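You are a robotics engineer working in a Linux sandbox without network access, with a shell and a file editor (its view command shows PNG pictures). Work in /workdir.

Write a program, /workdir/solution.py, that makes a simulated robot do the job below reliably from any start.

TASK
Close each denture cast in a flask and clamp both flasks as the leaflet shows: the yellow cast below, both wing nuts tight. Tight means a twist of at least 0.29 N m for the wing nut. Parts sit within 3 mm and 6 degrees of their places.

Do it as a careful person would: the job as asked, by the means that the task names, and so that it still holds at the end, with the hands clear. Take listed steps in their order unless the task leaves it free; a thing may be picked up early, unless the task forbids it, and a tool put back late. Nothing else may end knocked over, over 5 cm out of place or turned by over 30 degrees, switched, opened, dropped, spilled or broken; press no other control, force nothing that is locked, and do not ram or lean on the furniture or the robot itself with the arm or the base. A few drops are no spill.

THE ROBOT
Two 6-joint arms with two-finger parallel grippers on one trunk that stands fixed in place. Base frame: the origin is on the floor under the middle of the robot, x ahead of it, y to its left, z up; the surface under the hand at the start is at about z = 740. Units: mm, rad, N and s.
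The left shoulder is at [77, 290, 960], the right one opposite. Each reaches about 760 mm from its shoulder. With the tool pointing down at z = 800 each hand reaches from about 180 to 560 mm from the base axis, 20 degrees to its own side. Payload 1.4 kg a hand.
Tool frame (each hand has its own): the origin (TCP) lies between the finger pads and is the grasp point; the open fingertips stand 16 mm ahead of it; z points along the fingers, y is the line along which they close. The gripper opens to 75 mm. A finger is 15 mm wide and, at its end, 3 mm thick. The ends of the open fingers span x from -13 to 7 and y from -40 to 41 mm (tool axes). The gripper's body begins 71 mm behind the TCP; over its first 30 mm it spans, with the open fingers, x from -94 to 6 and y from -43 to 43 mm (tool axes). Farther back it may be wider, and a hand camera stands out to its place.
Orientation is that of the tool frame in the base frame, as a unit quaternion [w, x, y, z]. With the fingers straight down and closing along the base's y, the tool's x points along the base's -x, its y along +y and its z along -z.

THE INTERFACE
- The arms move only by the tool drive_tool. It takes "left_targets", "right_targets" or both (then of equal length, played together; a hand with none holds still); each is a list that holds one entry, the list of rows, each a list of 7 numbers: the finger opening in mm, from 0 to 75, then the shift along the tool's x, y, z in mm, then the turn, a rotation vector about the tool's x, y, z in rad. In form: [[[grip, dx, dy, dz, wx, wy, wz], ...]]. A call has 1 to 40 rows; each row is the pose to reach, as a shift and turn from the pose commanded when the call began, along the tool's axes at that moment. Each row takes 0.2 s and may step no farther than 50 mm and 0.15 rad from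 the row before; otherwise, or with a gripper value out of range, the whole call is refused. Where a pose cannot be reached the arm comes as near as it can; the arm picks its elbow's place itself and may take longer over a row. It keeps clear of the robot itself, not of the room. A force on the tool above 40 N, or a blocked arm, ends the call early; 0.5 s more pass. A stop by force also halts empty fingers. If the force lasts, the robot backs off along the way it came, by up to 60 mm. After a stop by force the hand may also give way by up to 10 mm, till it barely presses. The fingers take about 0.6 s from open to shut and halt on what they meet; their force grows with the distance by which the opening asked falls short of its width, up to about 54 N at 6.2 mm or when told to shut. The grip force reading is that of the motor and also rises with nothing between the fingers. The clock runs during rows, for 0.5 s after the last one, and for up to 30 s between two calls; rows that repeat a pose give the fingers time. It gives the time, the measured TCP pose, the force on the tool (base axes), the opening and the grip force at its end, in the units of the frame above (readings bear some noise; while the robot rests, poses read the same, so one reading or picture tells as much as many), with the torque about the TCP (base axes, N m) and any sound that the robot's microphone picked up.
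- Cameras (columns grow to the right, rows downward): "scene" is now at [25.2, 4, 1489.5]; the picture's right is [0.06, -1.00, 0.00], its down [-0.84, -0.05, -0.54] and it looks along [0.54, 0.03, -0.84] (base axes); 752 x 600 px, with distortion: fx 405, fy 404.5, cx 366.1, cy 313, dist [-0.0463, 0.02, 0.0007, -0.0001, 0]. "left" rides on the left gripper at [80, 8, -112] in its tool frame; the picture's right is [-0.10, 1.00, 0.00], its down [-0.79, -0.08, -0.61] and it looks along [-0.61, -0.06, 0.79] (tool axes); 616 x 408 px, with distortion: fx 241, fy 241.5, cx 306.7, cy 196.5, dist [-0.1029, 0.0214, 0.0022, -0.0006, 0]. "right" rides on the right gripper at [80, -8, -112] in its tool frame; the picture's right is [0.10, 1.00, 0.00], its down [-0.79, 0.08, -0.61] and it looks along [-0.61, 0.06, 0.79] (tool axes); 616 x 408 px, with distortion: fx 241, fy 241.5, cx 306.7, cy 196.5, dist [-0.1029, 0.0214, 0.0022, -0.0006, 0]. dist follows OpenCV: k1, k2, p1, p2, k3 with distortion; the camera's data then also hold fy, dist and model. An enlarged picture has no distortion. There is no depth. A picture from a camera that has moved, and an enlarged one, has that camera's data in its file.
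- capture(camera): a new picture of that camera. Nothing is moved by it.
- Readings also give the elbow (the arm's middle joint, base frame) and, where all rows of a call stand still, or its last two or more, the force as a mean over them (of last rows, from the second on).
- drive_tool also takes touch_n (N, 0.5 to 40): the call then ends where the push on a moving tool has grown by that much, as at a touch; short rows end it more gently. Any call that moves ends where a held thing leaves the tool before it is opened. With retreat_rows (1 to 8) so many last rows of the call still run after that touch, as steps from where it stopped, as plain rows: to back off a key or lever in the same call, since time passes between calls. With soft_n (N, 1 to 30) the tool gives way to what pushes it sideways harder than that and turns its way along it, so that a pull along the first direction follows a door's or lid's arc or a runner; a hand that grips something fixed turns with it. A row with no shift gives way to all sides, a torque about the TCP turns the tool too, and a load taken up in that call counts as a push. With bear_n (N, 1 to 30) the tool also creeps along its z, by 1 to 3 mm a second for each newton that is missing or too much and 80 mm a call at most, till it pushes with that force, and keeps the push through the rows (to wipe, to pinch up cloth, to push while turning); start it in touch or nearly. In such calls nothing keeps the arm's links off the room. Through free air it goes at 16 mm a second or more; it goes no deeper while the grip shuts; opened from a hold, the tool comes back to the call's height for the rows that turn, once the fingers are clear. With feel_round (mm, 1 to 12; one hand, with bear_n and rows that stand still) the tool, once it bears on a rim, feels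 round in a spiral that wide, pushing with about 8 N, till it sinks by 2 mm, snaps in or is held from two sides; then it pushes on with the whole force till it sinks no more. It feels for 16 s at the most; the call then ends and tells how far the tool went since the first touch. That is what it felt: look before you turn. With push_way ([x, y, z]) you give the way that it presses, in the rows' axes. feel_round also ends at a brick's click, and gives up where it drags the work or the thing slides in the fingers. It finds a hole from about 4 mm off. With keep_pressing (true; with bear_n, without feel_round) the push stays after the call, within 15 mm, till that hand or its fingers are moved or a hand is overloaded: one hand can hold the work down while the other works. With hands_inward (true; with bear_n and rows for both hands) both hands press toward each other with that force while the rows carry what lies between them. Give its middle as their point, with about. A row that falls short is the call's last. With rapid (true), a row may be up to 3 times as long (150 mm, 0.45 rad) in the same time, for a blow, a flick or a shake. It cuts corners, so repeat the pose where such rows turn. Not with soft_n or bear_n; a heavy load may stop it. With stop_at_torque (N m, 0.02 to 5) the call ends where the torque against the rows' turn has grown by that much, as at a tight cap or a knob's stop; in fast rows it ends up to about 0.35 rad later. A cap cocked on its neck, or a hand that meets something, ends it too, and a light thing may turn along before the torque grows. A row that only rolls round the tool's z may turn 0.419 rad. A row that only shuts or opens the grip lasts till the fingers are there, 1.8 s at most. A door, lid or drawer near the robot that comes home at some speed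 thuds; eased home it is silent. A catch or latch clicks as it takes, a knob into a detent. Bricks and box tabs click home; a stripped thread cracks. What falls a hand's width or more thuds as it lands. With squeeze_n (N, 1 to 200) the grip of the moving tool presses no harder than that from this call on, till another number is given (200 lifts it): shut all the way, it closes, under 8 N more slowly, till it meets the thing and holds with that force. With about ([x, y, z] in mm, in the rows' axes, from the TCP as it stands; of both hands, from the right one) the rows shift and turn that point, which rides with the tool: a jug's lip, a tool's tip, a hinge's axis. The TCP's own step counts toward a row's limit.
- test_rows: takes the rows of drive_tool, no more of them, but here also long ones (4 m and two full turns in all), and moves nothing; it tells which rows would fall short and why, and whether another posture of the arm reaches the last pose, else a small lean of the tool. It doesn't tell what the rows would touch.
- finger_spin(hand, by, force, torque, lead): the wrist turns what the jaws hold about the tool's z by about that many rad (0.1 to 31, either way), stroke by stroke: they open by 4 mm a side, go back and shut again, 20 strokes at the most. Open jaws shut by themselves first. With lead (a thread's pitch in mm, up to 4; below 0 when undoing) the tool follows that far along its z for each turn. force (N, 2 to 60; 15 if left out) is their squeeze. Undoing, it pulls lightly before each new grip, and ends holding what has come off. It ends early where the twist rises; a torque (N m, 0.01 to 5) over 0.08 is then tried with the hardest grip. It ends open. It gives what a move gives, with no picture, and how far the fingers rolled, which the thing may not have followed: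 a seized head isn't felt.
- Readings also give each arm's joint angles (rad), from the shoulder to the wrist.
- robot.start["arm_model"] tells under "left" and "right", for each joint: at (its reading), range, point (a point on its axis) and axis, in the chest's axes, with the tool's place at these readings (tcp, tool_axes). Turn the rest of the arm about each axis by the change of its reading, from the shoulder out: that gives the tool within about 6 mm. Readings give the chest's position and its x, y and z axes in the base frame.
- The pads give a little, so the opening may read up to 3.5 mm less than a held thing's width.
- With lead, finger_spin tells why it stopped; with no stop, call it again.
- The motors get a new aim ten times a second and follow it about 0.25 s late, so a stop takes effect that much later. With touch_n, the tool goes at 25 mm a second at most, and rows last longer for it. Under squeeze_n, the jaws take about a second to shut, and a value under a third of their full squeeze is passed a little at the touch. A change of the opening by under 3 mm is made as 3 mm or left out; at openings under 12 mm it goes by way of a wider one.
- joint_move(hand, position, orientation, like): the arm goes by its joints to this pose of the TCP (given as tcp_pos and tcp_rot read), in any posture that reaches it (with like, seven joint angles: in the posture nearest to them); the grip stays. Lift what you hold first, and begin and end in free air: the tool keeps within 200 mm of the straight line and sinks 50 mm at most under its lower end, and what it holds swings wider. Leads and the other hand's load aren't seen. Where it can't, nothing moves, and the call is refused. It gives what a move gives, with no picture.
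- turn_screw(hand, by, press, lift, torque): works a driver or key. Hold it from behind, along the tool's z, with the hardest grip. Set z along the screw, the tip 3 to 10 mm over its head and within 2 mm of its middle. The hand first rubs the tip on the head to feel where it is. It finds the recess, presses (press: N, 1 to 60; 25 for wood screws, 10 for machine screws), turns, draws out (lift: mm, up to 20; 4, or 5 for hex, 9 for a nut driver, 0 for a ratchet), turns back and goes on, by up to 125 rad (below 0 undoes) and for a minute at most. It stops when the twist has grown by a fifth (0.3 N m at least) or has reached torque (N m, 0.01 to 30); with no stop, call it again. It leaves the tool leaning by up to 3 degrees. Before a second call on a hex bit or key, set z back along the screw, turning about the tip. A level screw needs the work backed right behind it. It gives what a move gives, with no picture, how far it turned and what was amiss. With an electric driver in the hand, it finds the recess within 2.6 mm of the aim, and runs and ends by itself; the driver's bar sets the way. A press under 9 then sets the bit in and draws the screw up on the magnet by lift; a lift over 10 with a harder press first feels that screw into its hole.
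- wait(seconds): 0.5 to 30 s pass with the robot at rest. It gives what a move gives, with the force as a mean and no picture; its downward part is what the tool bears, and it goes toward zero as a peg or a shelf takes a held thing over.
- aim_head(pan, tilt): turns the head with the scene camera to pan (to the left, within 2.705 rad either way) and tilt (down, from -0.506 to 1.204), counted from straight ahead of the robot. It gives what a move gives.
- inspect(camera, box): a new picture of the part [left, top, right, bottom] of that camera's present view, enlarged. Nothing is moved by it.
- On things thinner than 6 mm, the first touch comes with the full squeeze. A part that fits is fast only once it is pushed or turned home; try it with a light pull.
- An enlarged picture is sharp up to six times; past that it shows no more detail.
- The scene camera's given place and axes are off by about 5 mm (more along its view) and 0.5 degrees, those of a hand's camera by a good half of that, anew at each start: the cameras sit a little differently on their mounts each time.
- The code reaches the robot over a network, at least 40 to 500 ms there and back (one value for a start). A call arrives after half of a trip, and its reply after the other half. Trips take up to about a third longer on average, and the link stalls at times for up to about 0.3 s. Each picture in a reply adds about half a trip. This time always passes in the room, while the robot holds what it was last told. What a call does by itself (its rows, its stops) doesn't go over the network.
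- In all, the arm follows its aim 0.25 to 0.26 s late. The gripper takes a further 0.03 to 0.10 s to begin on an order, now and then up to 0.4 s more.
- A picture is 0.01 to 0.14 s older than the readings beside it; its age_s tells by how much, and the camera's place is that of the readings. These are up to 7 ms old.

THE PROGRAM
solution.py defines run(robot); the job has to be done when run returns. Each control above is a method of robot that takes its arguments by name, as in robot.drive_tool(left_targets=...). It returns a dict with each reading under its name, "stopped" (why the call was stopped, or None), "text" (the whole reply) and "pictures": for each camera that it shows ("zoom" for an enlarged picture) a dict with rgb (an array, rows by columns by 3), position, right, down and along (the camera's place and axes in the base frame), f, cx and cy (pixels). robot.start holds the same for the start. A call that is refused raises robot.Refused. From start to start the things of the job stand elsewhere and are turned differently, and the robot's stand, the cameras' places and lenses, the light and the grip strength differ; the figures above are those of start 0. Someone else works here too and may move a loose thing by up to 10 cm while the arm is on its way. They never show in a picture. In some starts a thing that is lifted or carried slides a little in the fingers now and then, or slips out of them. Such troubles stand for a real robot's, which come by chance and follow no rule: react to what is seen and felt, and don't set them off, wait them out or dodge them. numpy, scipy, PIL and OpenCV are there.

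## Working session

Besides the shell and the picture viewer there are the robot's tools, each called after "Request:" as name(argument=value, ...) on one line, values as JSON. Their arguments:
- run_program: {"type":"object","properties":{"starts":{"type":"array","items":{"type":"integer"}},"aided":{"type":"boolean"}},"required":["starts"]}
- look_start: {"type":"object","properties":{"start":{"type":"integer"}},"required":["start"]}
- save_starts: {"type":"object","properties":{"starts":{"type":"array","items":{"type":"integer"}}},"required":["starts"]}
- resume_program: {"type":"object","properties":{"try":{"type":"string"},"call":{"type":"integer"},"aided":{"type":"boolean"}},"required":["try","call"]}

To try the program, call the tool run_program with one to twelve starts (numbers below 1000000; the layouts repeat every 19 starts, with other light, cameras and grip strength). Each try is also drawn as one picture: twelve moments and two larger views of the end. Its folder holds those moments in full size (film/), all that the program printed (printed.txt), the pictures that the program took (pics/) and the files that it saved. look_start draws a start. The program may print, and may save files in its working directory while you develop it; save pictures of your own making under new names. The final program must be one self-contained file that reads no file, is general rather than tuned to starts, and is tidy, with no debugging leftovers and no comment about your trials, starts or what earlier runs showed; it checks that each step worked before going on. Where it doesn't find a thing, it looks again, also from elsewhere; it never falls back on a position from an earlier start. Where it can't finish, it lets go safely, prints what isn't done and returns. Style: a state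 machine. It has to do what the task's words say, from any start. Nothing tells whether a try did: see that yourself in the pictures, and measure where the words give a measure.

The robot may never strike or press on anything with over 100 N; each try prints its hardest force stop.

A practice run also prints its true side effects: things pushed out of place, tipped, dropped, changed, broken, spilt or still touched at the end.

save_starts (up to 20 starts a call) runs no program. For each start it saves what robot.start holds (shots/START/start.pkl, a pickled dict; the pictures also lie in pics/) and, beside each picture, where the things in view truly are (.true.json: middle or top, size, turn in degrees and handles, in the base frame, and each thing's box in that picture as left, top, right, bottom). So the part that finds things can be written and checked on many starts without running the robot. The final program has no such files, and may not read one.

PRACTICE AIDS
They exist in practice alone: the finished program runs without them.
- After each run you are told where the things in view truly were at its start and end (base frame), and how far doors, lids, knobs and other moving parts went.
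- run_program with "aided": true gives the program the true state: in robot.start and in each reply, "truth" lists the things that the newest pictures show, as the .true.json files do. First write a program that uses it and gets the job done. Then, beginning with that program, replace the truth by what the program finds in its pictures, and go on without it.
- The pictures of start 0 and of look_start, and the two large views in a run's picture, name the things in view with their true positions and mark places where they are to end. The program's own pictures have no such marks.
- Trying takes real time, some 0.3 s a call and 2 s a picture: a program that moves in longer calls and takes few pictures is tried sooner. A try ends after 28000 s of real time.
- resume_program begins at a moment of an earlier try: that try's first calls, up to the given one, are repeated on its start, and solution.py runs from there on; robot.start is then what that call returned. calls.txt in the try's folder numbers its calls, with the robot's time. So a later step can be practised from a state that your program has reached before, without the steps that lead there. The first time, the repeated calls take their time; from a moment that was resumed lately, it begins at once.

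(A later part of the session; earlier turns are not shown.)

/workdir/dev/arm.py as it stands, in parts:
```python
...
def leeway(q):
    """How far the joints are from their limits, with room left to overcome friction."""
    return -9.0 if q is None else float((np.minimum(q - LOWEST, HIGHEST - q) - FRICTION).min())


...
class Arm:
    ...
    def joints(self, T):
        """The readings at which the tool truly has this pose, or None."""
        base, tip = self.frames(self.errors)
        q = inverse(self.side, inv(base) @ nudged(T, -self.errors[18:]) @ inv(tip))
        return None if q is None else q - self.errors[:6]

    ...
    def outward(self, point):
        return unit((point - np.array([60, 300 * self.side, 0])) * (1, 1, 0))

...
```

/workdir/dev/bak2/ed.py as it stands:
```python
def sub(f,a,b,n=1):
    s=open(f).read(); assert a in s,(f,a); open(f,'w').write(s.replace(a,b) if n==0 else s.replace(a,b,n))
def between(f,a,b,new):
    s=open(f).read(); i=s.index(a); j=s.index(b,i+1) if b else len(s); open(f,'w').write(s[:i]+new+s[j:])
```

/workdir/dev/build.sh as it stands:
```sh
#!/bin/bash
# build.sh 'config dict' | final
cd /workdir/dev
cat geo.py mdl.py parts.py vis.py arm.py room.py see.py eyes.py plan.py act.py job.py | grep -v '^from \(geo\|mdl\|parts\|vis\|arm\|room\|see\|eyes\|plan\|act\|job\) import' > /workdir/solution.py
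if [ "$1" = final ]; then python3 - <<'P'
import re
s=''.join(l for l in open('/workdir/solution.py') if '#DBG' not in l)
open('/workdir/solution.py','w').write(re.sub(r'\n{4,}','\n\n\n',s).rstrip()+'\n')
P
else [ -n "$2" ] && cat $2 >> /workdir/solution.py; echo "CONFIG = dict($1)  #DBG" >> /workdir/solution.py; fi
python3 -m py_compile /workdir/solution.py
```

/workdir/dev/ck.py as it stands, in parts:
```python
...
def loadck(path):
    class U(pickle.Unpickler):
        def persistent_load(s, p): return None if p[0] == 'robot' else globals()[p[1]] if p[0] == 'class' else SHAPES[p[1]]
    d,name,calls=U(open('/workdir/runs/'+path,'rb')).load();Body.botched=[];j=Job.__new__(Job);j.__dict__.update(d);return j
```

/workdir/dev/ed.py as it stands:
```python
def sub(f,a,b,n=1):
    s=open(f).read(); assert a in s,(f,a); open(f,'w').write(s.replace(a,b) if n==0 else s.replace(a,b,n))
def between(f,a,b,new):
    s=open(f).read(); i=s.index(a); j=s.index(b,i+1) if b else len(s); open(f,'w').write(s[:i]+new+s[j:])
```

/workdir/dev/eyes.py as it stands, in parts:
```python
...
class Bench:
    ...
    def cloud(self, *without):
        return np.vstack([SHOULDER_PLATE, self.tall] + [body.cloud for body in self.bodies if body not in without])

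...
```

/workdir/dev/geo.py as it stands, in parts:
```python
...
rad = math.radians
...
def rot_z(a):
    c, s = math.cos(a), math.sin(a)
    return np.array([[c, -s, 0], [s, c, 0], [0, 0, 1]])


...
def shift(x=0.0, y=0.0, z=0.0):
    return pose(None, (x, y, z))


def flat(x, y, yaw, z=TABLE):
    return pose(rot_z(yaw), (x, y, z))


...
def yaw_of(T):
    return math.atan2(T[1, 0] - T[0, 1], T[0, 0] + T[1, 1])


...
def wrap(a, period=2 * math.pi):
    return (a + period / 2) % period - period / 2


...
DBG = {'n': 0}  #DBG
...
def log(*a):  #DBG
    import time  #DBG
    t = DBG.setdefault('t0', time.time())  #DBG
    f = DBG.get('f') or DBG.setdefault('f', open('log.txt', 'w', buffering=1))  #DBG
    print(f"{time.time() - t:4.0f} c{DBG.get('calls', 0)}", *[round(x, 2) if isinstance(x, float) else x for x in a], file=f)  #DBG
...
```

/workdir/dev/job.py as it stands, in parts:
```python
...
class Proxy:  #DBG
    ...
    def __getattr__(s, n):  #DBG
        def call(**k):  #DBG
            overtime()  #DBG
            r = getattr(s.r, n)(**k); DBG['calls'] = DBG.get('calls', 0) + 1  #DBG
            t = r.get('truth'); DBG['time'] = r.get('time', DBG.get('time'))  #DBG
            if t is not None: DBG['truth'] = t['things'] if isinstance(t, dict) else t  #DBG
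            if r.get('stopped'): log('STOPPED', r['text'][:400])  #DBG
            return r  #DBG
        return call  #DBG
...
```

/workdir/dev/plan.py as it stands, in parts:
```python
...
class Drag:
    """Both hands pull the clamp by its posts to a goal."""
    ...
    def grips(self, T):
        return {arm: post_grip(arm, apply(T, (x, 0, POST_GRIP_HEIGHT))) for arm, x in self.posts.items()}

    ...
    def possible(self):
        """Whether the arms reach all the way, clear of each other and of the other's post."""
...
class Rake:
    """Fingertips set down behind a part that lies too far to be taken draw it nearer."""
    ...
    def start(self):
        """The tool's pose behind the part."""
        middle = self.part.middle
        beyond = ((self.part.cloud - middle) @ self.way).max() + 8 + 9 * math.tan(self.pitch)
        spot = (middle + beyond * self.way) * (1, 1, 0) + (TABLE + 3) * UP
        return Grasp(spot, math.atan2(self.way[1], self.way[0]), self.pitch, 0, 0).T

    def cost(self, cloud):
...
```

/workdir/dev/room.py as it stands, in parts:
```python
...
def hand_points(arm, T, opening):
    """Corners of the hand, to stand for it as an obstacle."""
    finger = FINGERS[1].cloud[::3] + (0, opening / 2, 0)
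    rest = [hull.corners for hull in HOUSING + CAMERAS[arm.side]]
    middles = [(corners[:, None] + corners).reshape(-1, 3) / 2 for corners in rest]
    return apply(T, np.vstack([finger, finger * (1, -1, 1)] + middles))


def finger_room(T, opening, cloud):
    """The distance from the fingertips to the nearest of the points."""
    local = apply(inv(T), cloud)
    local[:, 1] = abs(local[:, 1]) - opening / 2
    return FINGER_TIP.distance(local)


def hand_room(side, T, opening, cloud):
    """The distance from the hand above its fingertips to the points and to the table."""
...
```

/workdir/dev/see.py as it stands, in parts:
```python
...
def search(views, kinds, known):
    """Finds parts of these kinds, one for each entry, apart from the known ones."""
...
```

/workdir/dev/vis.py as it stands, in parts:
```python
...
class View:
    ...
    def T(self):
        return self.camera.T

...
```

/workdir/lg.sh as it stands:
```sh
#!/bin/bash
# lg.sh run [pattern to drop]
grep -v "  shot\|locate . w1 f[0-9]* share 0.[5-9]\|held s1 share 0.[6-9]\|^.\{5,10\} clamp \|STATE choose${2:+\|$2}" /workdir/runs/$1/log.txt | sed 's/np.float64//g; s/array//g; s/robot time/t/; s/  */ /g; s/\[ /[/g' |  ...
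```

```bash
cd /workdir; ./lg.sh 033_start51 "xxxx" | awk '$2~/^c24[5-9]/{p=1} p' | head -22;  ./lg.sh 033_start51 " f [lr] " | awk '$2~/^c40[5-9]/{p=1} p' | head -120
```

```text
 566 c246 f l n8 [2.6 -36.9 86.5 -22.1 10.1 -9.9] mm [-13.4 1.0 -2.4] None [-3.7 -0.7 -0.5]
 568 c248 f l n1 [0.9 -43.0 5.3 -23.7 4.3 -1.4] mm [10.3 3.0 17.3] None [3.9 -0.1 -0.2]
 569 c249 f l n1 [-0.4 -40.9 5.6 -16.8 2.7 -0.2] mm [8.4 1.8 16.4] None [1.4 -0.4 -0.6]
 570 c250 f l n1 [-0.6 -36.0 -0.1 -12.2 -0.2 0.0] mm [8.3 1.1 15.7] None [3.0 -0.3 0.5]
 572 c251 f l n11 [4.2 -14.8 68.3 4.6 3.7 -2.0] mm [-18.8 -0.6 -6.6] None [3.0 0.5 -1.0]
 573 c252 f l n1 [-0.1 -23.6 5.3 -13.8 -2.8 -2.0] mm [5.9 0.6 9.0] None [0.9 0.5 -0.1]
 574 c253 f l n1 [0.8 5.2 4.2 8.6 -1.7 -2.2] mm [-4.3 -0.6 -2.8] None [-1.4 -0.1 -0.6]
 575 c254 f l n1 [0.1 4.6 39.0 4.6 0.0 5.7] mm [-13.6 -2.6 -9.6] None [4.4 0.5 1.0]
 575 c254 at grasp [13.4 3.8 9.5 0.5 1.7 -0.3]
 576 c255 f l n7 [-0.8 -1.1 53.2 5.1 1.6 0.8] mm [-15.8 -2.8 -9.4] None [4.5 0.5 -0.3]
 576 c255 TROUBLE Trouble('the fingers did not get round the ring')
 576 c255 STATE recover t 452.4
 578 c256 f l n6 [-0.1 -12.3 63.0 -7.4 -2.1 -0.2] mm [-13.4 -2.7 -6.9] None [-0.7 0.4 0.5]
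 578 c256 STATE survey t 454.7
 581 c257 f l n14 [3.9 -38.2 -18.6 60.6 12.1 -12.0] mm [-9.0 -10.8 12.9] None [-0.8 -1.4 -1.9]
 584 c260 survey missing []
 586 c260 MOVE ('ring', 'left', (4.4), 'p', 0, ([392.0, 264.0]), ([390.0, 250.0]))
 586 c260 STATE take t 458.7
 590 c261 f l n18 [-11.7 53.6 -12.8 44.8 -20.7 24.6] mm [-14.0 -4.3 -10.7] None [-0.9 -0.2 -1.5]
 593 c263 f l n8 [-7.2 43.0 -8.3 48.8 -13.0 17.0] mm [-16.2 -0.6 -8.2] None [-1.1 0.8 0.3]
 595 c265 f l n1 [-10.2 38.4 -0.4 30.9 -6.2 10.9] mm [-14.1 -0.6 -9.1] None [-0.8 -0.1 0.4]
 596 c266 f l n1 [-9.0 33.0 -0.4 25.7 -0.5 1.9] mm [-11.6 0.3 -7.9] None [-1.1 0.2 -1.1]
 880 c406 locate l w1 f485 share 0.44 seen 156 [0.0 0.1 -0.0 0.0 0.0 -0.0]
 880 c406 line up [-5.4 7.5 -3.4 -0.5 -0.2 0.0] step [0.0 -13.1 34.3 0.0 0.0 0.0]
 885 c408 lowered [-5.5 7.0 -1.2 -0.4 0.1 0.2] [-0.1 1.9 -4.3]
 886 c409 locate l w1 f502 share 0.43 seen 155 [0.8 0.1 0.0 0.0 -0.0 -0.0]
 886 c409 seen [-6.8 6.5 -1.0 -0.6 0.8 -2.5] ('TRUE', 'flask bottom', [358.0, -19.0, 827.0], -88.0, 1, [813.0, 842.0])
 890 c411 locate l w1 f478 share 0.43 seen 180 [-0.8 -0.1 0.1 0.0 0.0 -0.0]
 890 c411 line up [-7.0 7.2 -13.6 -2.1 0.1 -2.9] step [0.0 -29.0 101.9 -54.0 -4.9 -48.7]
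 893 c413 locate l w1 f484 share 0.42 seen 165 [-0.4 0.5 -0.2 -0.0 -0.0 0.0]
 893 c413 line up [3.4 2.4 -0.6 -0.8 -0.8 -0.3] step [10.5 0.0 0.0 0.0 0.0 -12.0]
 896 c415 locate l w1 f490 share 0.41 seen 165 [-0.6 -0.6 -0.1 -0.0 0.0 -0.0]
 896 c415 line up [2.6 2.4 -0.6 -0.9 -0.7 0.2] step [8.3 0.0 0.0 0.0 0.0 0.0]
 899 c417 locate l w1 f504 share 0.42 seen 165 [0.1 0.4 -0.1 0.0 0.0 0.0]
 899 c417 line up [-0.5 -0.6 -0.9 -0.9 -0.7 -0.3] step [0.0 0.0 0.0 0.0 0.0 0.0]
 901 c418 lowered [-0.9 1.1 -0.3 -0.7 -0.7 -0.4] [-0.6 0.5 -6.1]
 902 c419 locate l w1 f510 share 0.43 seen 158 [0.5 0.2 0.0 0.0 0.0 0.0]
 903 c419 seen [-1.7 0.9 -0.7 -0.4 -0.2 -0.6] ('TRUE', 'flask bottom', [354.0, -14.0, 827.0], -90.0, 0, [813.0, 841.0])
 903 c419 STATE leave t 709.3
 910 c422 STATE check t 713.7
 910 c423 judge s1.2 share 0.24 seen 299 [1.4 -1.8 1.3 0.8 0.7 0.6]
 910 c423 judge s3 share 0.81 seen 302 [5.0 -9.4 -1.5 0.1 -0.2 0.6]
 910 c423 SITS bottom [-6.7 10.3 0.9 -0.4 0.0 -1.2] [362.0 -22.5 811.9] ('TRUE', 'flask bottom', [358.0, -23.0, 826.0], -90.0, 0, [813.0, 840.0])
 910 c423 TROUBLE Trouble('the bottom sits badly')
 910 c423 STATE recover t 713.7
 910 c423 STATE survey t 713.7
 921 c428 survey missing []
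 922 c428 MOVE ('bottom', 'right', (0.9), 'p', 0, ([362.0, -23.0]), True)
 922 c428 STATE take t 723.3
 939 c437 at grasp [0.2 1.4 0.1 0.2 0.1 0.0]
 941 c438 gripped bottom 8.9 of 7.1 force 58.0
 945 c440 STATE put_on t 747.4
 951 c443 line up [2.5 2.1 -8.3 1.3 -1.6 -1.4] step [0.0 22.5 0.0 -17.3 0.0 -24.8]
 954 c445 line up [1.4 1.5 1.0 0.6 -1.4 0.1] step [0.0 0.0 0.0 -7.8 0.0 0.0]
 957 c447 locate r w1 f492 share 0.48 seen 137 [0.2 -0.0 -0.1 -0.0 0.0 0.0]
 957 c447 line up [0.8 0.1 0.9 0.4 -1.3 -0.1] step [0.0 0.0 0.0 0.0 0.0 0.0]
 960 c448 lowered [1.6 -0.3 -0.1 0.4 -1.4 -0.1] [0.8 1.4 -3.9]
 961 c449 seen [0.9 -0.3 -0.2 0.3 -1.1 0.0] ('TRUE', 'flask bottom', [351.0, -13.0, 827.0], -91.0, 1, [813.0, 842.0])
 961 c449 STATE leave t 755.5
 966 c452 STATE check t 759.7
 967 c453 judge s1.2 share 0.83 seen 233 [0.2 -0.3 -0.9 0.1 -0.8 -0.0]
 967 c453 SITS bottom [0.7 0.0 0.7 0.2 -0.3 0.1] [354.8 -12.3 812.1] ('TRUE', 'flask bottom', [351.0, -13.0, 826.0], -91.0, 0, [813.0, 840.0])
 967 c453 MOVE ('blue cast', 'right', (3.0), 'p', 0, ([503.0, -440.0]), True)
 967 c453 STATE take t 759.7
 981 c461 at grasp [1.3 0.2 0.7 -0.2 0.8 -0.1]
 983 c462 gripped blue cast 60.7 of 61 force 23.6
 986 c464 STATE put_on t 779.0
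1009 c468 line up [5.8 1.2 -10.5 1.0 -1.9 -0.2] step [0.0 23.6 0.0 -18.3 -13.9 0.0]
1012 c470 line up [2.4 0.6 -2.2 0.8 -0.7 -0.2] step [0.0 9.7 -8.8 0.0 -5.1 0.0]
1015 c472 line up [0.0 -0.2 -2.5 0.8 -0.4 -0.2] step [0.0 0.0 0.0 0.0 0.0 0.0]
1019 c473 lowered [1.6 0.7 0.2 1.3 -1.1 -0.3] [-4.1 -2.8 3.4]
1020 c474 seen [0.7 0.3 -0.8 1.3 -0.9 -0.3] ('TRUE', 'blue denture cast', [350.0, -13.0, 833.0], -90.0, 1, [819.0, 846.0])
1020 c474 STATE leave t 797.6
1025 c477 STATE check t 802.0
1026 c478 judge s1.2 share 0.75 seen 201 [0.7 0.1 -0.1 0.8 -0.5 0.4]
1026 c478 SITS blue cast [0.1 0.2 -0.7 0.5 -0.4 -0.7] [354.7 -12.5 819.5] ('TRUE', 'blue denture cast', [351.0, -13.0, 832.0], -90.0, 0, [819.0, 845.0])
1027 c478 MOVE ('ring', 'left', (1.5), 'p', 10, ([517.0, 405.0]), True)
1027 c478 STATE take t 802.0
1046 c490 at grasp [3.0 3.1 2.3 0.5 0.7 0.4]
1048 c491 gripped ring 4.1 of 3.9 force 57.8
1051 c493 STATE put_on t 829.2
1078 c498 line up [-2.1 9.7 -2.9 -0.8 -2.2 -0.6] step [0.0 -46.8 88.2 -51.5 22.4 -10.9]
1081 c500 line up [-5.5 10.3 -1.2 -0.5 -1.1 -0.5] step [0.0 -27.0 45.2 0.0 10.9 -10.1]
1084 c502 line up [-7.4 11.5 -3.1 -0.5 -0.9 -0.4] step [0.0 -27.7 52.9 0.0 7.3 -7.4]
1087 c504 line up [-6.7 10.4 -1.6 -0.7 -0.8 -0.0] step [0.0 -27.3 46.6 0.0 5.4 0.0]
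1090 c506 line up [-7.1 10.2 -1.9 -0.8 -0.7 -0.1] step [0.0 -27.2 47.5 0.0 3.5 -2.8]
1093 c508 line up [-6.7 9.0 -0.6 -1.0 -0.6 0.2] step [0.0 -26.6 41.4 0.0 0.0 4.8]
1097 c510 line up [-6.5 8.2 -0.6 -1.0 -0.7 -0.7] step [0.0 -26.3 41.5 0.0 0.0 -11.3]
1100 c512 line up [-6.7 8.7 -0.8 -0.9 -0.7 -0.3] step [0.0 -26.3 42.1 0.0 0.0 -4.3]
1106 c514 lowered [-5.5 8.5 -2.4 -1.3 -1.2 -0.0] [-2.7 2.7 7.4]
1107 c515 seen [-6.3 9.4 -3.5 -0.7 -0.9 -0.0] ('TRUE', 'flask ring', [357.0, -22.0, 856.0], -91.0, 1, [839.0, 873.0])
1113 c517 line up [-9.9 12.8 -11.0 -1.8 -1.5 0.2] step [0.0 -57.7 134.5 -70.4 0.0 3.1]
1116 c519 line up [1.6 -1.4 -1.1 -1.7 -1.4 -0.7] step [0.0 3.5 0.0 -5.8 3.5 -11.4]
1119 c521 line up [-0.0 0.2 7.1 -1.5 -1.0 -0.0] step [0.0 -17.7 0.0 0.0 0.0 0.0]
1122 c523 line up [-0.1 -0.0 3.6 -1.7 -1.2 -0.1] step [0.0 -8.9 0.0 0.0 0.0 0.0]
1126 c525 line up [-0.2 0.4 1.0 -1.7 -1.2 -0.1] step [0.0 0.0 0.0 0.0 0.0 0.0]
1130 c526 lowered [0.8 0.1 0.1 -2.3 -2.0 -0.1] [-4.1 4.4 2.8]
1131 c527 locate l w1 f473 share 0.48 seen 365 [0.6 -0.4 0.6 -0.0 -0.0 0.0]
1131 c527 seen [-0.3 -0.2 -1.6 -2.4 -1.2 -0.2] ('TRUE', 'flask ring', [351.0, -14.0, 853.0], -90.0, 2, [835.0, 871.0])
1131 c527 STATE leave t 869.9
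1141 c530 STATE check t 874.2
1142 c531 judge s1.2 share 0.26 seen 181 [-0.1 1.9 -0.9 -1.2 0.3 -0.2]
1142 c531 judge s3 share 0.27 seen 201 [0.1 -4.6 -2.1 -1.6 -0.2 -0.1]
1142 c531 judge s7 share 0.46 seen 186 [1.3 12.4 -17.0 4.2 -3.2 -0.5]
1145 c533 judge s1.2 share 0.23 seen 182 [1.4 1.0 -0.4 -0.9 1.0 -0.0]
1145 c533 judge s3 share 0.24 seen 182 [1.4 0.7 -0.6 -1.4 1.0 -0.0]
1145 c533 judge s7 share 0.81 seen 134 [1.2 2.3 -28.7 2.6 1.4 -2.3]
1145 c533 SITS ring [-1.2 -2.3 28.7 -2.6 -1.4 2.3] [356.0 -10.0 806.0] ('TRUE', 'flask bottom', [351.0, -13.0, 826.0], -90.0, 0, [813.0, 840.0])
1145 c533 TROUBLE Trouble('the ring sits badly')
1145 c533 STATE recover t 876.8
1145 c533 STATE survey t 876.8
1157 c538 survey missing []
1159 c538 MOVE None
1159 c538 RAKE None
1159 c538 STATE survey t 890.4
1164 c541 survey missing []
1165 c541 MOVE None
1165 c541 RAKE None
1165 c541 STATE survey t 890.4
1170 c544 survey missing []
1171 c544 MOVE None
1171 c544 RAKE None
1171 c544 STATE give_up t 890.4
1171 c544 STATE finish t 890.4
take: the fingers did not get round the ring
check: the bottom sits badly
check: the ring sits badly
no ring is within reach
no ring is within reach
no ring is within reach
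Not done: the ring is not on; the lid is not on; the plate is not on; the spring is not on; the spring is not on; the yoke is not on; the nut is not on; the nut is not on
```

```bash
cd /workdir; ./lg.sh 033_start51 "xxxx" | awk '$2~/^c2[0-4][0-9]/&&length($2)==4' | grep " f l\|MOVE\|STATE\|STOP" | tail -42; sed -n 228,250p runs/033_start51/calls.txt | cut -c1-260
```

```text
 479 c200 STATE put_on t 379.9
 548 c238 STATE leave t 419.8
 553 c241 STATE check t 424.3
 555 c242 MOVE ('ring', 'left', (3.1), 'p', 0, ([517.0, 405.0]), True)
 555 c242 STATE take t 424.3
 563 c244 f l n15 [-4.0 -46.1 92.6 -26.8 -4.8 8.4] mm [-9.8 -4.6 -0.1] None [2.1 0.7 -0.5]
 566 c246 f l n8 [2.6 -36.9 86.5 -22.1 10.1 -9.9] mm [-13.4 1.0 -2.4] None [-3.7 -0.7 -0.5]
 568 c248 f l n1 [0.9 -43.0 5.3 -23.7 4.3 -1.4] mm [10.3 3.0 17.3] None [3.9 -0.1 -0.2]
 569 c249 f l n1 [-0.4 -40.9 5.6 -16.8 2.7 -0.2] mm [8.4 1.8 16.4] None [1.4 -0.4 -0.6]
228 410.5 s inspect
229 412.6 s drive_tool
230 412.6 s inspect
231 414.7 s drive_tool
232 414.8 s inspect
233 416.2 s drive_tool
234 416.3 s inspect
235 417.7 s drive_tool
236 417.8 s inspect
237 419.8 s drive_tool
238 419.9 s inspect
239 421.0 s drive_tool
240 422.3 s drive_tool
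241 424.3 s drive_tool
242 424.4 s inspect
243 431.5 s drive_tool
244 436.1 s drive_tool
245 436.2 s capture
246 439.0 s drive_tool
247 439.1 s inspect
248 440.6 s drive_tool
249 441.8 s drive_tool
250 443.0 s drive_tool
```

```bash
cd /workdir; ./lg.sh 033_start51 "xxxx" | grep " f l\|MOVE\|STATE take\|STATE put_on\|STATE set_d\|STOP" | awk '{c=substr($2,2)+0} c>95 && c<246' | cut -c1-130 | head -70
```

```text
 261 c96 f l n4 [-38.8 -0.4 -5.9 14.3 -19.0 0.4] mm [-11.1 -14.0 -1.4] None [-1.0 -4.6 -2.0]
 265 c99 f l n6 [-29.2 -20.1 -7.3 35.4 58.1 19.0] mm [-0.8 -0.4 1.5] None [-0.5 -0.4 -1.6]
 271 c101 f l n31 [28.3 -48.5 25.3 16.8 3.4 -0.0] mm [-11.8 -8.1 4.2] None [0.3 -0.6 -0.2]
 285 c106 MOVE ('bottom', 'left', (4.5), 'p', 0, ([514.0, 158.0]), ([510.0, 160.0]))
 285 c106 STATE take t 211.3
 292 c108 f l n26 [-0.3 12.6 12.1 -20.7 -16.6 30.3] mm [-2.4 -3.0 -8.9] None [-0.8 0.9 0.2]
 295 c110 f l n8 [-0.2 0.5 18.7 -13.2 4.5 16.6] mm [-3.1 1.7 -4.3] None [-1.4 1.1 -1.0]
 297 c112 f l n1 [0.3 14.0 -1.2 1.1 -6.3 12.9] mm [-2.9 0.0 -5.6] None [-2.1 0.9 -0.7]
 298 c113 f l n1 [-0.5 13.1 -1.2 -0.9 2.3 9.2] mm [-1.7 0.7 -5.1] None [-1.3 1.1 -1.3]
 299 c114 f l n1 [0.6 10.2 -1.1 0.3 -0.2 2.3] mm [-1.3 0.9 -4.0] None [1.0 -0.6 -0.3]
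 301 c115 f l n6 [0.9 -2.8 7.7 -1.1 -7.6 -0.6] mm [-2.0 0.1 -0.6] None [-1.6 0.8 -0.1]
 302 c116 f l n1 [-0.1 0.5 -1.0 1.3 1.6 0.8] mm [-0.0 0.2 0.1] None [0.3 -0.1 0.1]
 306 c118 f l n6 [0.3 10.5 -1.4 -3.2 -14.2 1.0] mm [-1.4 -1.7 -4.5] bottom [0.9 0.0 -6.8]
 307 c119 STATE set_down t 234.7
 312 c120 f l n14 [-6.9 0.8 -1.0 -0.3 8.3 10.3] mm [-0.4 -1.4 0.2] bottom [0.9 -0.3 -5.2]
 318 c122 f l n8 [-1.8 -13.4 -2.5 13.2 -3.9 -3.0] mm [-0.1 -1.6 5.5] bottom [-2.3 -0.1 -3.5]
 322 c125 f l n7 [-0.0 -10.1 2.9 -7.8 -0.0 -0.3] mm [2.1 -0.9 3.5] None [1.3 0.2 -0.7]
 325 c126 MOVE ('bottom', 'left', (2.1), 'p', -10, ([509.0, 158.0]), True)
 325 c126 STATE take t 246.1
 332 c129 f l n36 [1.1 -22.9 34.9 -22.8 -2.7 7.2] mm [-1.8 0.4 2.1] None [0.3 -0.5 0.6]
 335 c131 f l n8 [4.7 -15.6 41.1 -23.7 13.9 -5.3] mm [-4.5 5.1 -3.6] None [-3.6 0.9 -0.8]
 337 c133 f l n1 [-0.0 -0.0 -2.7 -12.5 1.9 6.7] mm [4.0 -0.2 0.9] None [0.1 -1.0 0.2]
 338 c134 f l n1 [-0.2 0.2 -0.9 -14.6 -2.3 -4.3] mm [3.2 -1.0 0.7] None [0.3 0.3 -0.8]
 339 c135 f l n1 [0.1 -0.1 -0.4 -11.6 6.5 6.6] mm [3.2 0.7 0.0] None [0.8 0.2 -0.5]
 340 c136 f l n7 [4.1 -8.7 13.2 -18.8 2.6 -4.5] mm [1.9 2.1 1.0] None [2.7 -0.1 -0.3]
 341 c137 f l n1 [5.5 -0.3 3.4 -3.5 -6.7 4.5] mm [0.5 1.6 -0.1] None [4.3 -0.9 0.4]
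 343 c138 f l n1 [1.1 -1.3 1.7 0.2 1.9 -0.9] mm [-0.2 0.9 0.0] None [2.8 0.0 0.1]
 347 c140 f l n6 [3.6 -6.3 19.7 0.4 40.0 -10.5] mm [-4.3 8.6 -4.9] bottom [-0.1 -0.1 -5.6]
 348 c141 STATE put_on t 272.0
 382 c144 f l n65 [-0.6 66.9 -70.6 47.6 -36.7 6.1] mm [-2.6 -8.3 -7.9] bottom [0.3 0.0 -5.8]
 390 c146 f l n17 [-6.4 46.0 -65.2 53.2 -24.1 -1.2] mm [-2.0 -8.2 -4.8] bottom [0.9 -1.6 -6.3]
 392 c148 f l n1 [0.5 23.3 -56.1 49.4 -16.3 10.9] mm [1.2 -6.1 1.8] bottom [0.2 0.0 -5.6]
 395 c150 f l n1 [-0.8 21.5 -31.5 32.2 -9.8 1.9] mm [-0.9 -1.9 -2.2] bottom [-0.2 1.1 -7.1]
 398 c152 f l n1 [1.0 22.9 -35.0 29.6 -4.6 0.0] mm [1.3 -2.5 -1.5] bottom [-0.7 1.1 -5.7]
 401 c154 f l n1 [-0.3 13.2 -24.9 22.8 0.7 1.6] mm [1.2 -1.8 0.3] bottom [0.2 -0.7 -7.1]
 404 c156 f l n1 [0.4 1.4 -1.0 27.0 -1.8 -0.1] mm [-3.4 5.0 -0.8] bottom [-0.6 0.9 -6.2]
 406 c158 f l n1 [0.2 -0.7 0.1 15.3 -0.7 -0.1] mm [-1.9 2.9 -0.0] bottom [-0.7 0.3 -4.6]
 409 c160 f l n1 [0.1 0.2 -0.2 8.2 0.0 -0.0] mm [-0.9 1.6 -0.1] bottom [-1.6 0.6 -6.4]
 411 c162 f l n1 [-0.3 0.9 -1.5 8.0 0.1 0.2] mm [-0.8 1.1 -0.1] bottom [-0.6 1.2 -6.2]
 419 c167 f l n5 [-0.1 26.4 -84.3 79.6 -7.4 4.3] mm [3.3 -7.5 8.1] None [0.5 -0.3 1.3]
 421 c168 MOVE ('yellow cast', 'right', (5.3), 'p', 0, ([446.0, -306.0]), ([450.0, -320.0]))
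 421 c168 STATE take t 317.0
 430 c171 f l n32 [15.2 -78.5 -20.5 58.1 4.7 -20.9] mm [-11.7 -12.1 22.2] None [-0.1 -1.1 1.1]
 446 c182 STATE set_down t 348.1
 462 c191 MOVE ('yellow cast', 'right', (3.0), 'p', 0, ([451.0, -321.0]), True)
 462 c191 STATE take t 361.9
 479 c200 STATE put_on t 379.9
 555 c242 MOVE ('ring', 'left', (3.1), 'p', 0, ([517.0, 405.0]), True)
 555 c242 STATE take t 424.3
 563 c244 f l n15 [-4.0 -46.1 92.6 -26.8 -4.8 8.4] mm [-9.8 -4.6 -0.1] None [2.1 0.7 -0.5]
```

```bash
cd /workdir; ./lg.sh 033_start51 "xxxx" | awk '{c=substr($2,2)+0} c>60 && c<102' | cut -c1-170 | head -50; grep -n "unreach\|fell short\|falls short\|as near" -r runs/033_start51/*.txt | head
```

```text
 187 c61 f l n14 [-2.6 4.0 -15.7 4.3 -4.7 8.3] mm [2.0 -3.4 1.6] bottom [1.3 -1.5 -5.8]
 190 c63 f l n1 [-2.2 0.9 5.9 -0.4 -0.7 -1.2] mm [-2.1 -0.2 -1.6] bottom [0.2 -0.6 -6.2]
 193 c64 f l n7 [1.7 -10.4 -2.8 5.7 2.8 -5.7] mm [2.1 0.5 5.1] bottom [0.4 -0.6 -3.9]
 198 c67 f l n7 [1.5 19.3 -10.7 4.1 -0.1 -2.7] mm [-0.1 1.0 -5.7] None [1.5 -0.6 -0.2]
 199 c68 MOVE ('nut', 'left', (3.1), 'p', 10, ([503.0, 35.0]), ([420.0, 160.0]))
 199 c68 STATE take t 132.2
 203 c69 f l n15 [-0.8 6.7 -25.1 12.8 2.3 0.2] mm [1.9 -1.1 3.1] None [-3.1 1.3 -2.0]
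 207 c71 f l n8 [-2.5 -9.3 -16.0 8.0 0.5 0.7] mm [2.9 -3.2 8.6] None [-2.4 1.2 0.8]
 208 c73 f l n1 [-0.9 -2.6 4.9 -4.2 -2.9 0.1] mm [-0.4 -0.9 0.0] None [3.1 -1.9 0.7]
 210 c74 f l n7 [-2.2 -2.2 4.4 -1.0 -1.7 -1.8] mm [-1.3 -0.8 0.0] None [2.6 -0.9 0.5]
 210 c74 at grasp [1.2 -0.5 -0.2 0.1 0.1 0.2]
 211 c75 gripped nut 18.7 of 20 force 58.0
 214 c76 f l n6 [0.3 15.7 17.6 -14.8 0.2 0.3] mm [-3.6 2.4 -12.0] nut [3.8 -1.8 -1.2]
 214 c77 STATE set_down t 148.1
 220 c78 f l n17 [-2.7 10.3 2.1 1.2 2.0 4.5] mm [-3.1 0.3 -4.1] nut [0.7 -1.2 -1.6]
 225 c80 f l n7 [-1.5 -6.9 -3.2 21.6 4.2 -4.5] mm [-2.3 1.3 3.1] nut [-0.5 0.9 4.0]
 229 c83 f l n7 [1.4 5.4 15.9 -12.0 -0.1 0.3] mm [-3.5 2.0 -5.2] None [-0.5 0.9 -0.9]
 230 c84 STATE pull t 160.0
 234 c85 f l n22 [0.1 8.5 -1.3 8.6 -2.7 2.5] mm [-1.5 0.7 -5.5] None [0.7 -0.8 0.5]
 240 c87 f r n21 [0.5 4.8 0.7 6.2 1.5 -0.8] mm [-1.6 -0.0 -4.0] None [0.0 -0.7 -0.1]
 243 c89 f l n8 [5.6 -1.5 10.3 -6.6 2.9 3.7] mm [0.8 4.1 -1.6] None [-1.7 2.5 0.5]
 243 c89 f r n8 [-7.3 -2.4 1.7 -1.7 6.4 1.5] mm [1.1 -3.2 1.1] None [-3.0 -0.7 1.3]
 243 c90 f l n1 [0.2 0.6 -0.7 10.0 18.8 -0.0] mm [1.4 3.2 -2.1] None [-2.1 1.0 1.6]
 244 c91 f l n1 [0.1 -0.0 -0.2 9.7 19.7 -0.0] mm [1.4 3.3 -1.8] None [-2.3 1.9 0.8]
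 245 c92 f l n1 [0.1 0.1 -0.2 9.2 20.0 -0.0] mm [1.4 3.3 -1.8] None [-1.7 1.3 1.3]
 246 c93 f r n1 [0.6 0.6 -0.6 1.0 3.1 -9.5] mm [-0.5 1.2 -0.3] None [-3.2 0.3 -0.1]
 247 c94 posts [8.2, 8.4]
 258 c95 f l n35 [-31.7 3.4 -12.1 16.4 14.7 11.2] mm [-5.2 -9.0 -1.3] None [0.4 -4.8 -3.7]
 258 c95 f r n35 [-10.6 8.3 -2.7 34.3 -29.6 -21.4] mm [1.2 -9.3 -9.1] None [0.2 -0.2 -2.9]
 258 c95 dragged [1.8 9.0 0.0 0.0 0.0 -2.6] [([0.4, -4.8, -3.7]), ([0.2, -0.2, -2.9])]
 261 c96 f l n4 [-38.8 -0.4 -5.9 14.3 -19.0 0.4] mm [-11.1 -14.0 -1.4] None [-1.0 -4.6 -2.0]
 261 c96 f r n4 [-22.5 1.6 12.2 24.8 -17.4 -15.3] mm [0.4 -13.7 -8.9] None [-1.4 -4.2 -1.0]
 261 c96 dragged [3.4 4.5 0.0 0.0 0.0 -2.0] [([-1.0, -4.6, -2.0]), ([-1.4, -4.2, -1.0])]
 265 c99 f l n6 [-29.2 -20.1 -7.3 35.4 58.1 19.0] mm [-0.8 -0.4 1.5] None [-0.5 -0.4 -1.6]
 265 c99 f r n6 [-7.8 -22.0 -9.7 28.1 7.0 -15.0] mm [2.0 0.6 4.2] None [-0.5 0.3 -0.5]
 265 c99 STATE survey t 194.3
 271 c101 f l n31 [28.3 -48.5 25.3 16.8 3.4 -0.0] mm [-11.8 -8.1 4.2] None [0.3 -0.6 -0.2]
```

```bash
cd /workdir; cat > st2.py <<'P'
import re,sys,glob,collections,numpy as np
for f in sorted(glob.glob(f'runs/{sys.argv[1]}_*/log.txt')):
    out={'l':[],'r':[]};pull=0
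    for l in open(f):
        if 'dragged' in l: pull=l.split()[1]
        m=re.search(r" c(\d+) +f (.) n(\d+) \[([^\]]*)\]",l)
        if m and int(m[3])>12:
            out[m[2]].append((int(m[1]),np.abs(np.array(m[4].split(),float)).max()))
    print(f[9:16],'pull',pull,*[f"{a} med {np.median([v for _,v in out[a]]):.0f} big {[(c,int(v)) for c,v in out[a] if v>35][:6]}" for a in 'lr'])
P
python3 st2.py 033; cat dev/x2.py
```

```text
start39 pull c33 l med 9 big [] r med 11 big []
start40 pull c71 l med 10 big [(69, 46)] r med 10 big []
start41 pull c53 l med 9 big [] r med 10 big [(51, 61)]
start42 pull c71 l med 10 big [] r med 8 big []
start43 pull c74 l med 10 big [] r med 8 big []
start44 pull c34 l med 8 big [] r med 9 big []
start47 pull c40 l med 10 big [] r med 6 big []
start48 pull c34 l med 10 big [] r med 10 big []
start49 pull c37 l med 10 big [(174, 39)] r med 10 big []
start50 pull c39 l med 8 big [] r med 8 big []
start51 pull c96 l med 35 big [(101, 48), (144, 70), (146, 65), (171, 78), (244, 92), (257, 60)] r med 18 big []
start52 pull c76 l med 12 big [(74, 37)] r med 10 big [(74, 40)]
def experiment(job):
  try:
    C=config();h=job.hands;bench,drive,drag=h.bench,h.drive,job.drag
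    globals()['POST_GRIP_HEIGHT']=C.get('z',100)
    for arm in h.arms:
        arm.grip = 50.0
        h.travel(arm, drag.grips(bench.clamp.T)[arm] @ shift(z=-55))
        h.eyes.look_around(arm, None)
    G=lambda T:{a:g@shift(z=C.get('deep',0)) for a,g in drag.grips(T).items()}
    grips = G(bench.clamp.T)
    drive.follow({arm: straight(arm, grips[arm]) for arm in h.arms})
    for arm in h.arms: h.settle(arm, grips[arm], weighing(3, 3, 4, 4, 4, 4))
    drive.grip(h.arms, 0.0, C.get('sq',20))
    def tell(w,T):
        p=h.eyes.robot.capture(camera='scene')['pictures']['scene'];cv2.imwrite(f'x{w:02d}.png',p['rgb'][:,:,::-1])
        log(w,'X',T[:2,3],round(math.degrees(yaw_of(T))),[(t['centre'],t['yaw'],t['tilt']) for t in DBG['truth'] if 'clamp' in t['name']],[(a.tool()[:3,3]-G(T)[a][:3,3],a.force,a.opening) for a in h.arms])
    start=bench.clamp.T;tell(0,start)
    step = gap(drag.goal, start)
    poses = [nudged(start, share * step) for share in eased(norm(step[:3]) + 70 * abs(step[5]), 10)]
    for k in range(0,len(poses),4):
        P=poses[k:k+4];paths={arm: reached(arm, [G(T)[arm] for T in P]) for arm in h.arms}
        drive.send({a:a.aims(p)+[a.strain(C.get('up',0)*UP,a.tool(q)[:3,3],q) for q in p] for a,p in paths.items()})
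        tell(k+4,P[-1])
  except Exception as e:
    log('EXC',repr(e))
  raise SystemExit
Job.experiment=experiment
```

```bash
cd /workdir/dev; python3 - <<'P'
from ed import *
sub('job.py', """            if r.get('stopped'): log('STOPPED', r['text'][:400])  #DBG
""", """            if r.get('stopped'): log('STOPPED', r['stopped'], r.get('left_tcp_pos'), r.get('right_tcp_pos'))  #DBG
            odd = [l for l in r.get('text', '').split('\\n') if l and not l.startswith(('time', 'left_', 'right_', 'chest', 'head pan'))]  #DBG
            if odd and n == 'drive_tool': log('TEXT', str(odd)[:300], [k for k in r if k not in s.start])  #DBG
""")
P
ls ../runs/033_start51/ck8*; ./build.sh "cap=300, resume='/workdir/runs/033_start51/ck84_pull.pkl', until=lambda j,s: s=='choose'"
```

```text
../runs/033_start51/ck84_choose.pkl
../runs/033_start51/ck84_pull.pkl
../runs/033_start51/ck8_choose.pkl
../runs/033_start51/ck8_take.pkl
```

Request:
resume_program(try="033_start51", call=84, aided=true)

```text
start 51: the program ran to its end; ended at 212 s after 24 calls; force stops 0; side effects: none; picture: runs/034_start51/film.png
truly, at the start (base frame, mm): flask clamp middle [553.0, -92.0, 838.0], turned -10.0 degrees; flask bottom middle [393.0, 138.0, 753.0], turned -73.0 degrees; yellow denture cast middle [444.0, -307.0, 753.0], turned 62.0 degrees; flask ring middle [387.0, 264.0, 756.0], turned -87.0 degrees; flask lid middle [387.0, -191.0, 745.0], turned -82.0 degrees; flask bottom middle [635.0, 315.0, 753.0], turned -88.0 degrees; blue denture cast middle [500.0, -441.0, 753.0], turned -15.0 degrees; flask ring middle [515.0, 405.0, 756.0], turned 95.0 degrees; flask lid middle [622.0, -429.0, 745.0], turned 28.0 degrees; pressure plate middle [378.0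, -35.0, 745.0], turned -102.0 degrees; red yoke middle [682.0, -330.0, 746.0], turned -176.0 degrees; green spring middle [426.0, 398.0, 755.0], turned 30.0 degrees; green spring middle [502.0, 239.0, 755.0], turned 133.0 degrees; wing nut middle [756.0, 293.0, 751.0], turned 5.0 degrees; wing nut middle [501.0, 34.0, 751.0], turned 4.0 degrees
truly, at the end (base frame, mm): flask clamp middle [370.0, -11.0, 838.0], turned -93.0 degrees; flask bottom middle [509.0, 159.0, 753.0], turned -134.0 degrees; yellow denture cast middle [444.0, -307.0, 753.0], turned 62.0 degrees; flask ring middle [387.0, 264.0, 756.0], turned -87.0 degrees; flask lid middle [541.0, -233.0, 745.0], turned 8.0 degrees; flask bottom middle [635.0, 315.0, 753.0], turned -88.0 degrees; blue denture cast middle [500.0, -441.0, 753.0], turned -15.0 degrees; flask ring middle [515.0, 405.0, 756.0], turned 95.0 degrees; flask lid middle [622.0, -429.0, 745.0], turned 28.0 degrees; pressure plate middle [387.0, -440.0, 745.0], turned 108.0 degrees; red yoke middle [682.0, -330.0, 746.0], turned -176.0 degrees; green spring middle [426.0, 398.0, 755.0], turned 30.0 degrees; green spring middle [502.0, 239.0, 755.0], turned 133.0 degrees; wing nut middle [756.0, 293.0, 751.0], turned 5.0 degrees; wing nut middle [415.0, 162.0, 751.0], turned -26.0 degrees
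```

```bash
cd /workdir; grep "TEXT\| f [lr] \|STOP\|dragged" runs/034_start51/log.txt | cut -c1-420 | sed 's/np.float64//g; s/array//g;s/  */ /g' | tail -32
```

```text
 13 c91 f l n1 [-0.0 18.6 24.5 0.4 6.1 3.5] mm [ -6.8 8.0 -19.4] None [-1.0 0.6 -0.3]
 14 c92 TEXT ['left hand out of reach, approached as far as the arm can: row 1 (row 1: the arm would meet the other arm; short by 35.0 mm and 0.07 rad)', "left joints allow a turn about the tool's z of: [1.92, -2.094]"] ['left hand out of reach, approached as far as the arm can', "left joints allow a turn about the tool's z of"]
 14 c92 f l n1 [-0.2 18.6 24.4 -0.1 6.0 3.6] mm [ -6.8 7.8 -19.2] None [ 0.1 0.7 -0.2]
 15 c93 TEXT ['right hand out of reach, approached as far as the arm can: row 1 (row 1: the arm would meet the other arm; short by 13.0 mm and 0.035 rad)', "right joints allow a turn about the tool's z of: [1.92, 0.0]"] ['right hand out of reach, approached as far as the arm can', "right joints allow a turn about the tool's z of"]
 15 c93 f r n1 [ -0.2 -11.7 15.3 0.4 -18.8 -0.1] mm [-2.0 -4.1 0.7] None [-4.2 -0.9 1.6]
 15 c94 TEXT ['right hand out of reach, approached as far as the arm can: row 1 (row 1: the arm would meet the other arm; short by 11.0 mm and 0.017 rad)', "right joints allow a turn about the tool's z of: [1.92, 0.0]"] ['right hand out of reach, approached as far as the arm can', "right joints allow a turn about the tool's z of"]
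 15 c94 f r n1 [ -0.2 -11.8 14.8 1.7 -19.6 0.0] mm [-2.0 -4.2 0.7] None [-4.6 -1.0 1.8]
 16 c95 TEXT ['right hand out of reach, approached as far as the arm can: row 1 (row 1: the arm would meet the other arm; short by 9.0 mm and 0.052 rad)', "right joints allow a turn about the tool's z of: [1.92, 0.0]"] ['right hand out of reach, approached as far as the arm can', "right joints allow a turn about the tool's z of"]
 16 c95 f r n1 [ -0.0 -12.4 -0.2 32.3 -20.3 0.0] mm [-1.3 -4.0 0.6] None [-4.9 -1.8 0.5]
 17 c96 TEXT ["left joints allow a turn about the tool's z of: [1.92, -2.094]", "right joints allow a turn about the tool's z of: [1.92, -0.175]"] ['left_mean force', 'right_mean force', "left joints allow a turn about the tool's z of", "right joints allow a turn about the tool's z of"]
 30 c97 TEXT ["left joints allow a turn about the tool's z of: [1.745, -1.92]", "right joints allow a turn about the tool's z of: [1.92, -2.269]"] ["left joints allow a turn about the tool's z of", "right joints allow a turn about the tool's z of"]
 30 c97 f l n35 [-31.1 -4.9 17.1 67.4 -21.8 -1.1] mm [-21.1 -1.2 -16.6] None [-1.0 -0.3 -0.3]
 30 c97 f r n35 [ -0.3 -41.0 -27.5 168.8 -73.4 -55.1] mm [ -0.7 -13.0 -10.4] None [ 2.4 -0.5 -5.2]
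 30 c97 dragged [10.5 6.7 0.0 0.0 0.0 -7.7] [([-1.0, -0.3, -0.3]), ([ 2.4, -0.5, -5.2])]
 34 c98 TEXT ["left joints allow a turn about the tool's z of: [1.92, -2.094]", "right joints allow a turn about the tool's z of: [1.92, -2.269]"] ["left joints allow a turn about the tool's z of", "right joints allow a turn about the tool's z of"]
 34 c98 f l n6 [-42.5 -22.7 58.1 44.2 -85.0 -24.6] mm [-37.9 -6.3 -17.0] None [-17.2 8.3 9.5]
 34 c98 f r n6 [-14.0 -44.1 -8.1 147.6 -75.6 -50.1] mm [ -0.1 -20.1 -10.4] None [-6.5 -9.7 7.4]
 34 c98 dragged [ 8.1 5.6 0.0 0.0 0.0 -7.0] [([-17.2, 8.3, 9.5]), ([-6.5, -9.7, 7.4])]
 37 c99 TEXT ["left joints allow a turn about the tool's z of: [1.92, -2.094]", "right joints allow a turn about the tool's z of: [1.92, -2.269]"] ["left joints allow a turn about the tool's z of", "right joints allow a turn about the tool's z of"]
 37 c99 f l n5 [-28.6 -7.8 42.8 39.2 -84.5 -30.9] mm [-30.6 -6.4 -17.2] None [-13.0 6.1 6.3]
 37 c99 f r n5 [-18.3 -28.9 -21.8 140.3 -85.4 -58.1] mm [ 5.4 -19.8 -10.4] None [-0.3 -5.9 -0.6]
 37 c99 dragged [-6.2 -0.1 0.0 0.0 0.0 -0.1] [([-13.0, 6.1, 6.3]), ([-0.3, -5.9, -0.6])]
 39 c100 TEXT ["left joints allow a turn about the tool's z of: [1.92, -2.094]", "right joints allow a turn about the tool's z of: [1.92, -2.269]"] ["left joints allow a turn about the tool's z of", "right joints allow a turn about the tool's z of"]
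 41 c101 TEXT ["left joints allow a turn about the tool's z of: [1.92, -2.094]", "right joints allow a turn about the tool's z of: [1.92, -2.269]"] ['left_mean force', 'right_mean force', "left joints allow a turn about the tool's z of", "right joints allow a turn about the tool's z of"]
 43 c102 TEXT ["left joints allow a turn about the tool's z of: [1.92, -0.873]", "right joints allow a turn about the tool's z of: [1.745, -2.443]"] ["left joints allow a turn about the tool's z of", "right joints allow a turn about the tool's z of"]
 43 c102 f l n6 [-20.0 -43.9 6.7 53.9 5.9 -0.9] mm [-7.9 -0.9 1.0] None [-1.8 0.8 1.7]
 43 c102 f r n6 [ 10.2 -52.2 -60.1 156.8 -15.9 -60.5] mm [-0.5 4.2 8.3] None [-0.8 -1.4 1.7]
 46 c103 TEXT ["left joints allow a turn about the tool's z of: [2.094, -2.094]"] ["left joints allow a turn about the tool's z of"]
 48 c104 TEXT ["left joints allow a turn about the tool's z of: [2.094, -2.094]"] ["left joints allow a turn about the tool's z of"]
 48 c104 f l n23 [-27.6 -41.2 -36.8 21.5 50.5 4.9] mm [-1.5 -0.8 19.1] None [-0.8 -0.9 -0.3]
 54 c105 TEXT ["right joints allow a turn about the tool's z of: [2.094, -2.269]"] ["right joints allow a turn about the tool's z of"]
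 54 c105 f r n31 [ 7.1 19.9 -74.0 85.2 -47.1 -30.0] mm [-6.3 2.6 13.3] None [ 0.5 -0.7 0.1]
```

```bash
cd /workdir/dev; cat ck.py; cat > t30.py <<'P'
from ck import *
import glob
for s in [39,40,41,42,43,44,47,48,49,50,51,52]:
    f=glob.glob(f'/workdir/runs/033_start{s}/ck*_pull.pkl')[0]
    job=loadck(f);b,arms=job.bench,job.arms
    out=[]
    for yaw in (-math.pi/2,math.pi/2):
        if abs(wrap(yaw-yaw_of(b.clamp.T)))>rad(130): continue
        d=Drag(b,arms,flat(*job.drag.goal[:2,3],yaw))
        rooms=[min(hand_room(a.side,d.grips(T)[a],50,hand_points(o,d.grips(T)[o],50)) for a,o in (arms,arms[::-1])) for T in d.poses]
        out.append(f'{math.degrees(yaw):.0f}{"*" if abs(yaw-yaw_of(job.drag.goal))<.1 else ""} poss {d.possible()} cost {d.cost:.1f} room {rooms[0]:.0f} {min(rooms):.0f} {rooms[-1]:.0f}')
    print(s,b.clamp.T[:2,3],round(math.degrees(yaw_of(b.clamp.T))),out)
job=loadck('/workdir/runs/033_start43/ck440_choose.pkl');b,arms=job.bench,job.arms
p=[p for p in b.loose if p.kind=='spring'][0];print(p.T[:3,3]);cloud=b.cloud(p)
arm=arms[0];out=arm.outward(p.middle)
print('tall',b.tall[:,:2].min(0),b.tall[:,:2].max(0))
for turn in (0,-.35,.35):
  for pitch in (30,38,45,52,60):
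    r=Rake(arm,p,rot_z(turn)@out,rad(pitch),100);T=r.start();q=arm.joints(T);q2=arm.joints(shift(z=45)@T)
    print(turn,pitch,round(leeway(q),2),round(leeway(q2),2),round(finger_room(T,25,cloud)),round(hand_room(1,T,25,cloud)),r.cost(cloud))
P
python3 t30.py
```

```text
from job import *
import pickle
def loadck(path):
    class U(pickle.Unpickler):
        def persistent_load(s, p): return None if p[0] == 'robot' else globals()[p[1]] if p[0] == 'class' else SHAPES[p[1]]
    d,name,calls=U(open('/workdir/runs/'+path,'rb')).load();Body.botched=[];j=Job.__new__(Job);j.__dict__.update(d);return jTraceback (most recent call last):
  File "/workdir/dev/t30.py", line 5, in <module>
    job=loadck(f);b,arms=job.bench,job.arms
  File "/workdir/dev/ck.py", line 6, in loadck
    d,name,calls=U(open('/workdir/runs/'+path,'rb')).load();Body.botched=[];j=Job.__new__(Job);j.__dict__.update(d);return j
                   ~~~~^^^^^^^^^^^^^^^^^^^^^^^^^^^^
FileNotFoundError: [Errno 2] No such file or directory: '/workdir/runs//workdir/runs/033_start39/ck26_pull.pkl'
```

```bash
cd /workdir/dev; sed -i "s#open('/workdir/runs/'+path,'rb')#open(path if path[0]=='/' else '/workdir/runs/'+path,'rb')#" ck.py; python3 t30.py
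```

```text
39 [466.7  35.2] -97 ['-90* poss True cost 0.8 room 45 45 45']
40 [ 450.1 -107.1] -91 ['-90* poss True cost 0.8 room 45 45 45']
41 [ 484.3 -109.4] -72 ['-90* poss True cost 1.7 room 45 45 45']
42 [ 479.0 -179.5] 16 ['-90 poss False cost 3.4 room -17 -17 45', '90* poss True cost 2.9 room 36 36 45']
43 [ 537.5 -141.4] 3 ['-90 poss False cost 2.8 room 4 4 45', '90* poss True cost 2.7 room 23 23 45']
44 [458.9   8.9] -96 ['-90* poss True cost 0.7 room 45 45 45']
47 [508.6 -37.6] 104 ['90* poss True cost 1.6 room 45 45 45']
48 [502.6 -61.4] -91 ['-90* poss True cost 1.2 room 45 45 45']
49 [480.3 -44.7] -89 ['-90* poss True cost 1.3 room 45 45 45']
50 [464.5  11.6] -86 ['-90* poss True cost 0.7 room 45 45 45']
51 [555.4 -92.4] -10 ['-90* poss True cost 2.9 room 19 19 45', '90 poss True cost 3.2 room 15 15 45']
52 [ 481.4 -211.1] -87 ['-90* poss True cost 1.3 room 45 45 45']
[721.7 117.2 740.0]
tall [ 655.0 -419.8] [941.5 105.6]
0 30 -9.0 -9.0 -1 -18 inf
0 38 -9.0 -9.0 0 -17 inf
0 45 -9.0 -9.0 1 -18 inf
0 52 -9.0 -9.0 3 -17 inf
0 60 0.19 0.22 3 -14 inf
-0.35 30 -9.0 -9.0 -1 -19 inf
-0.35 38 -9.0 -9.0 -1 -18 inf
-0.35 45 -9.0 -9.0 -1 -17 inf
-0.35 52 -9.0 -9.0 -1 -16 inf
-0.35 60 0.02 0.06 0 -14 inf
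0.35 30 -9.0 -9.0 2 -18 inf
0.35 38 -9.0 -9.0 4 -18 inf
0.35 45 -9.0 -9.0 6 -18 inf
0.35 52 -9.0 -9.0 8 -18 inf
0.35 60 -0.02 0.04 7 -15 inf
```

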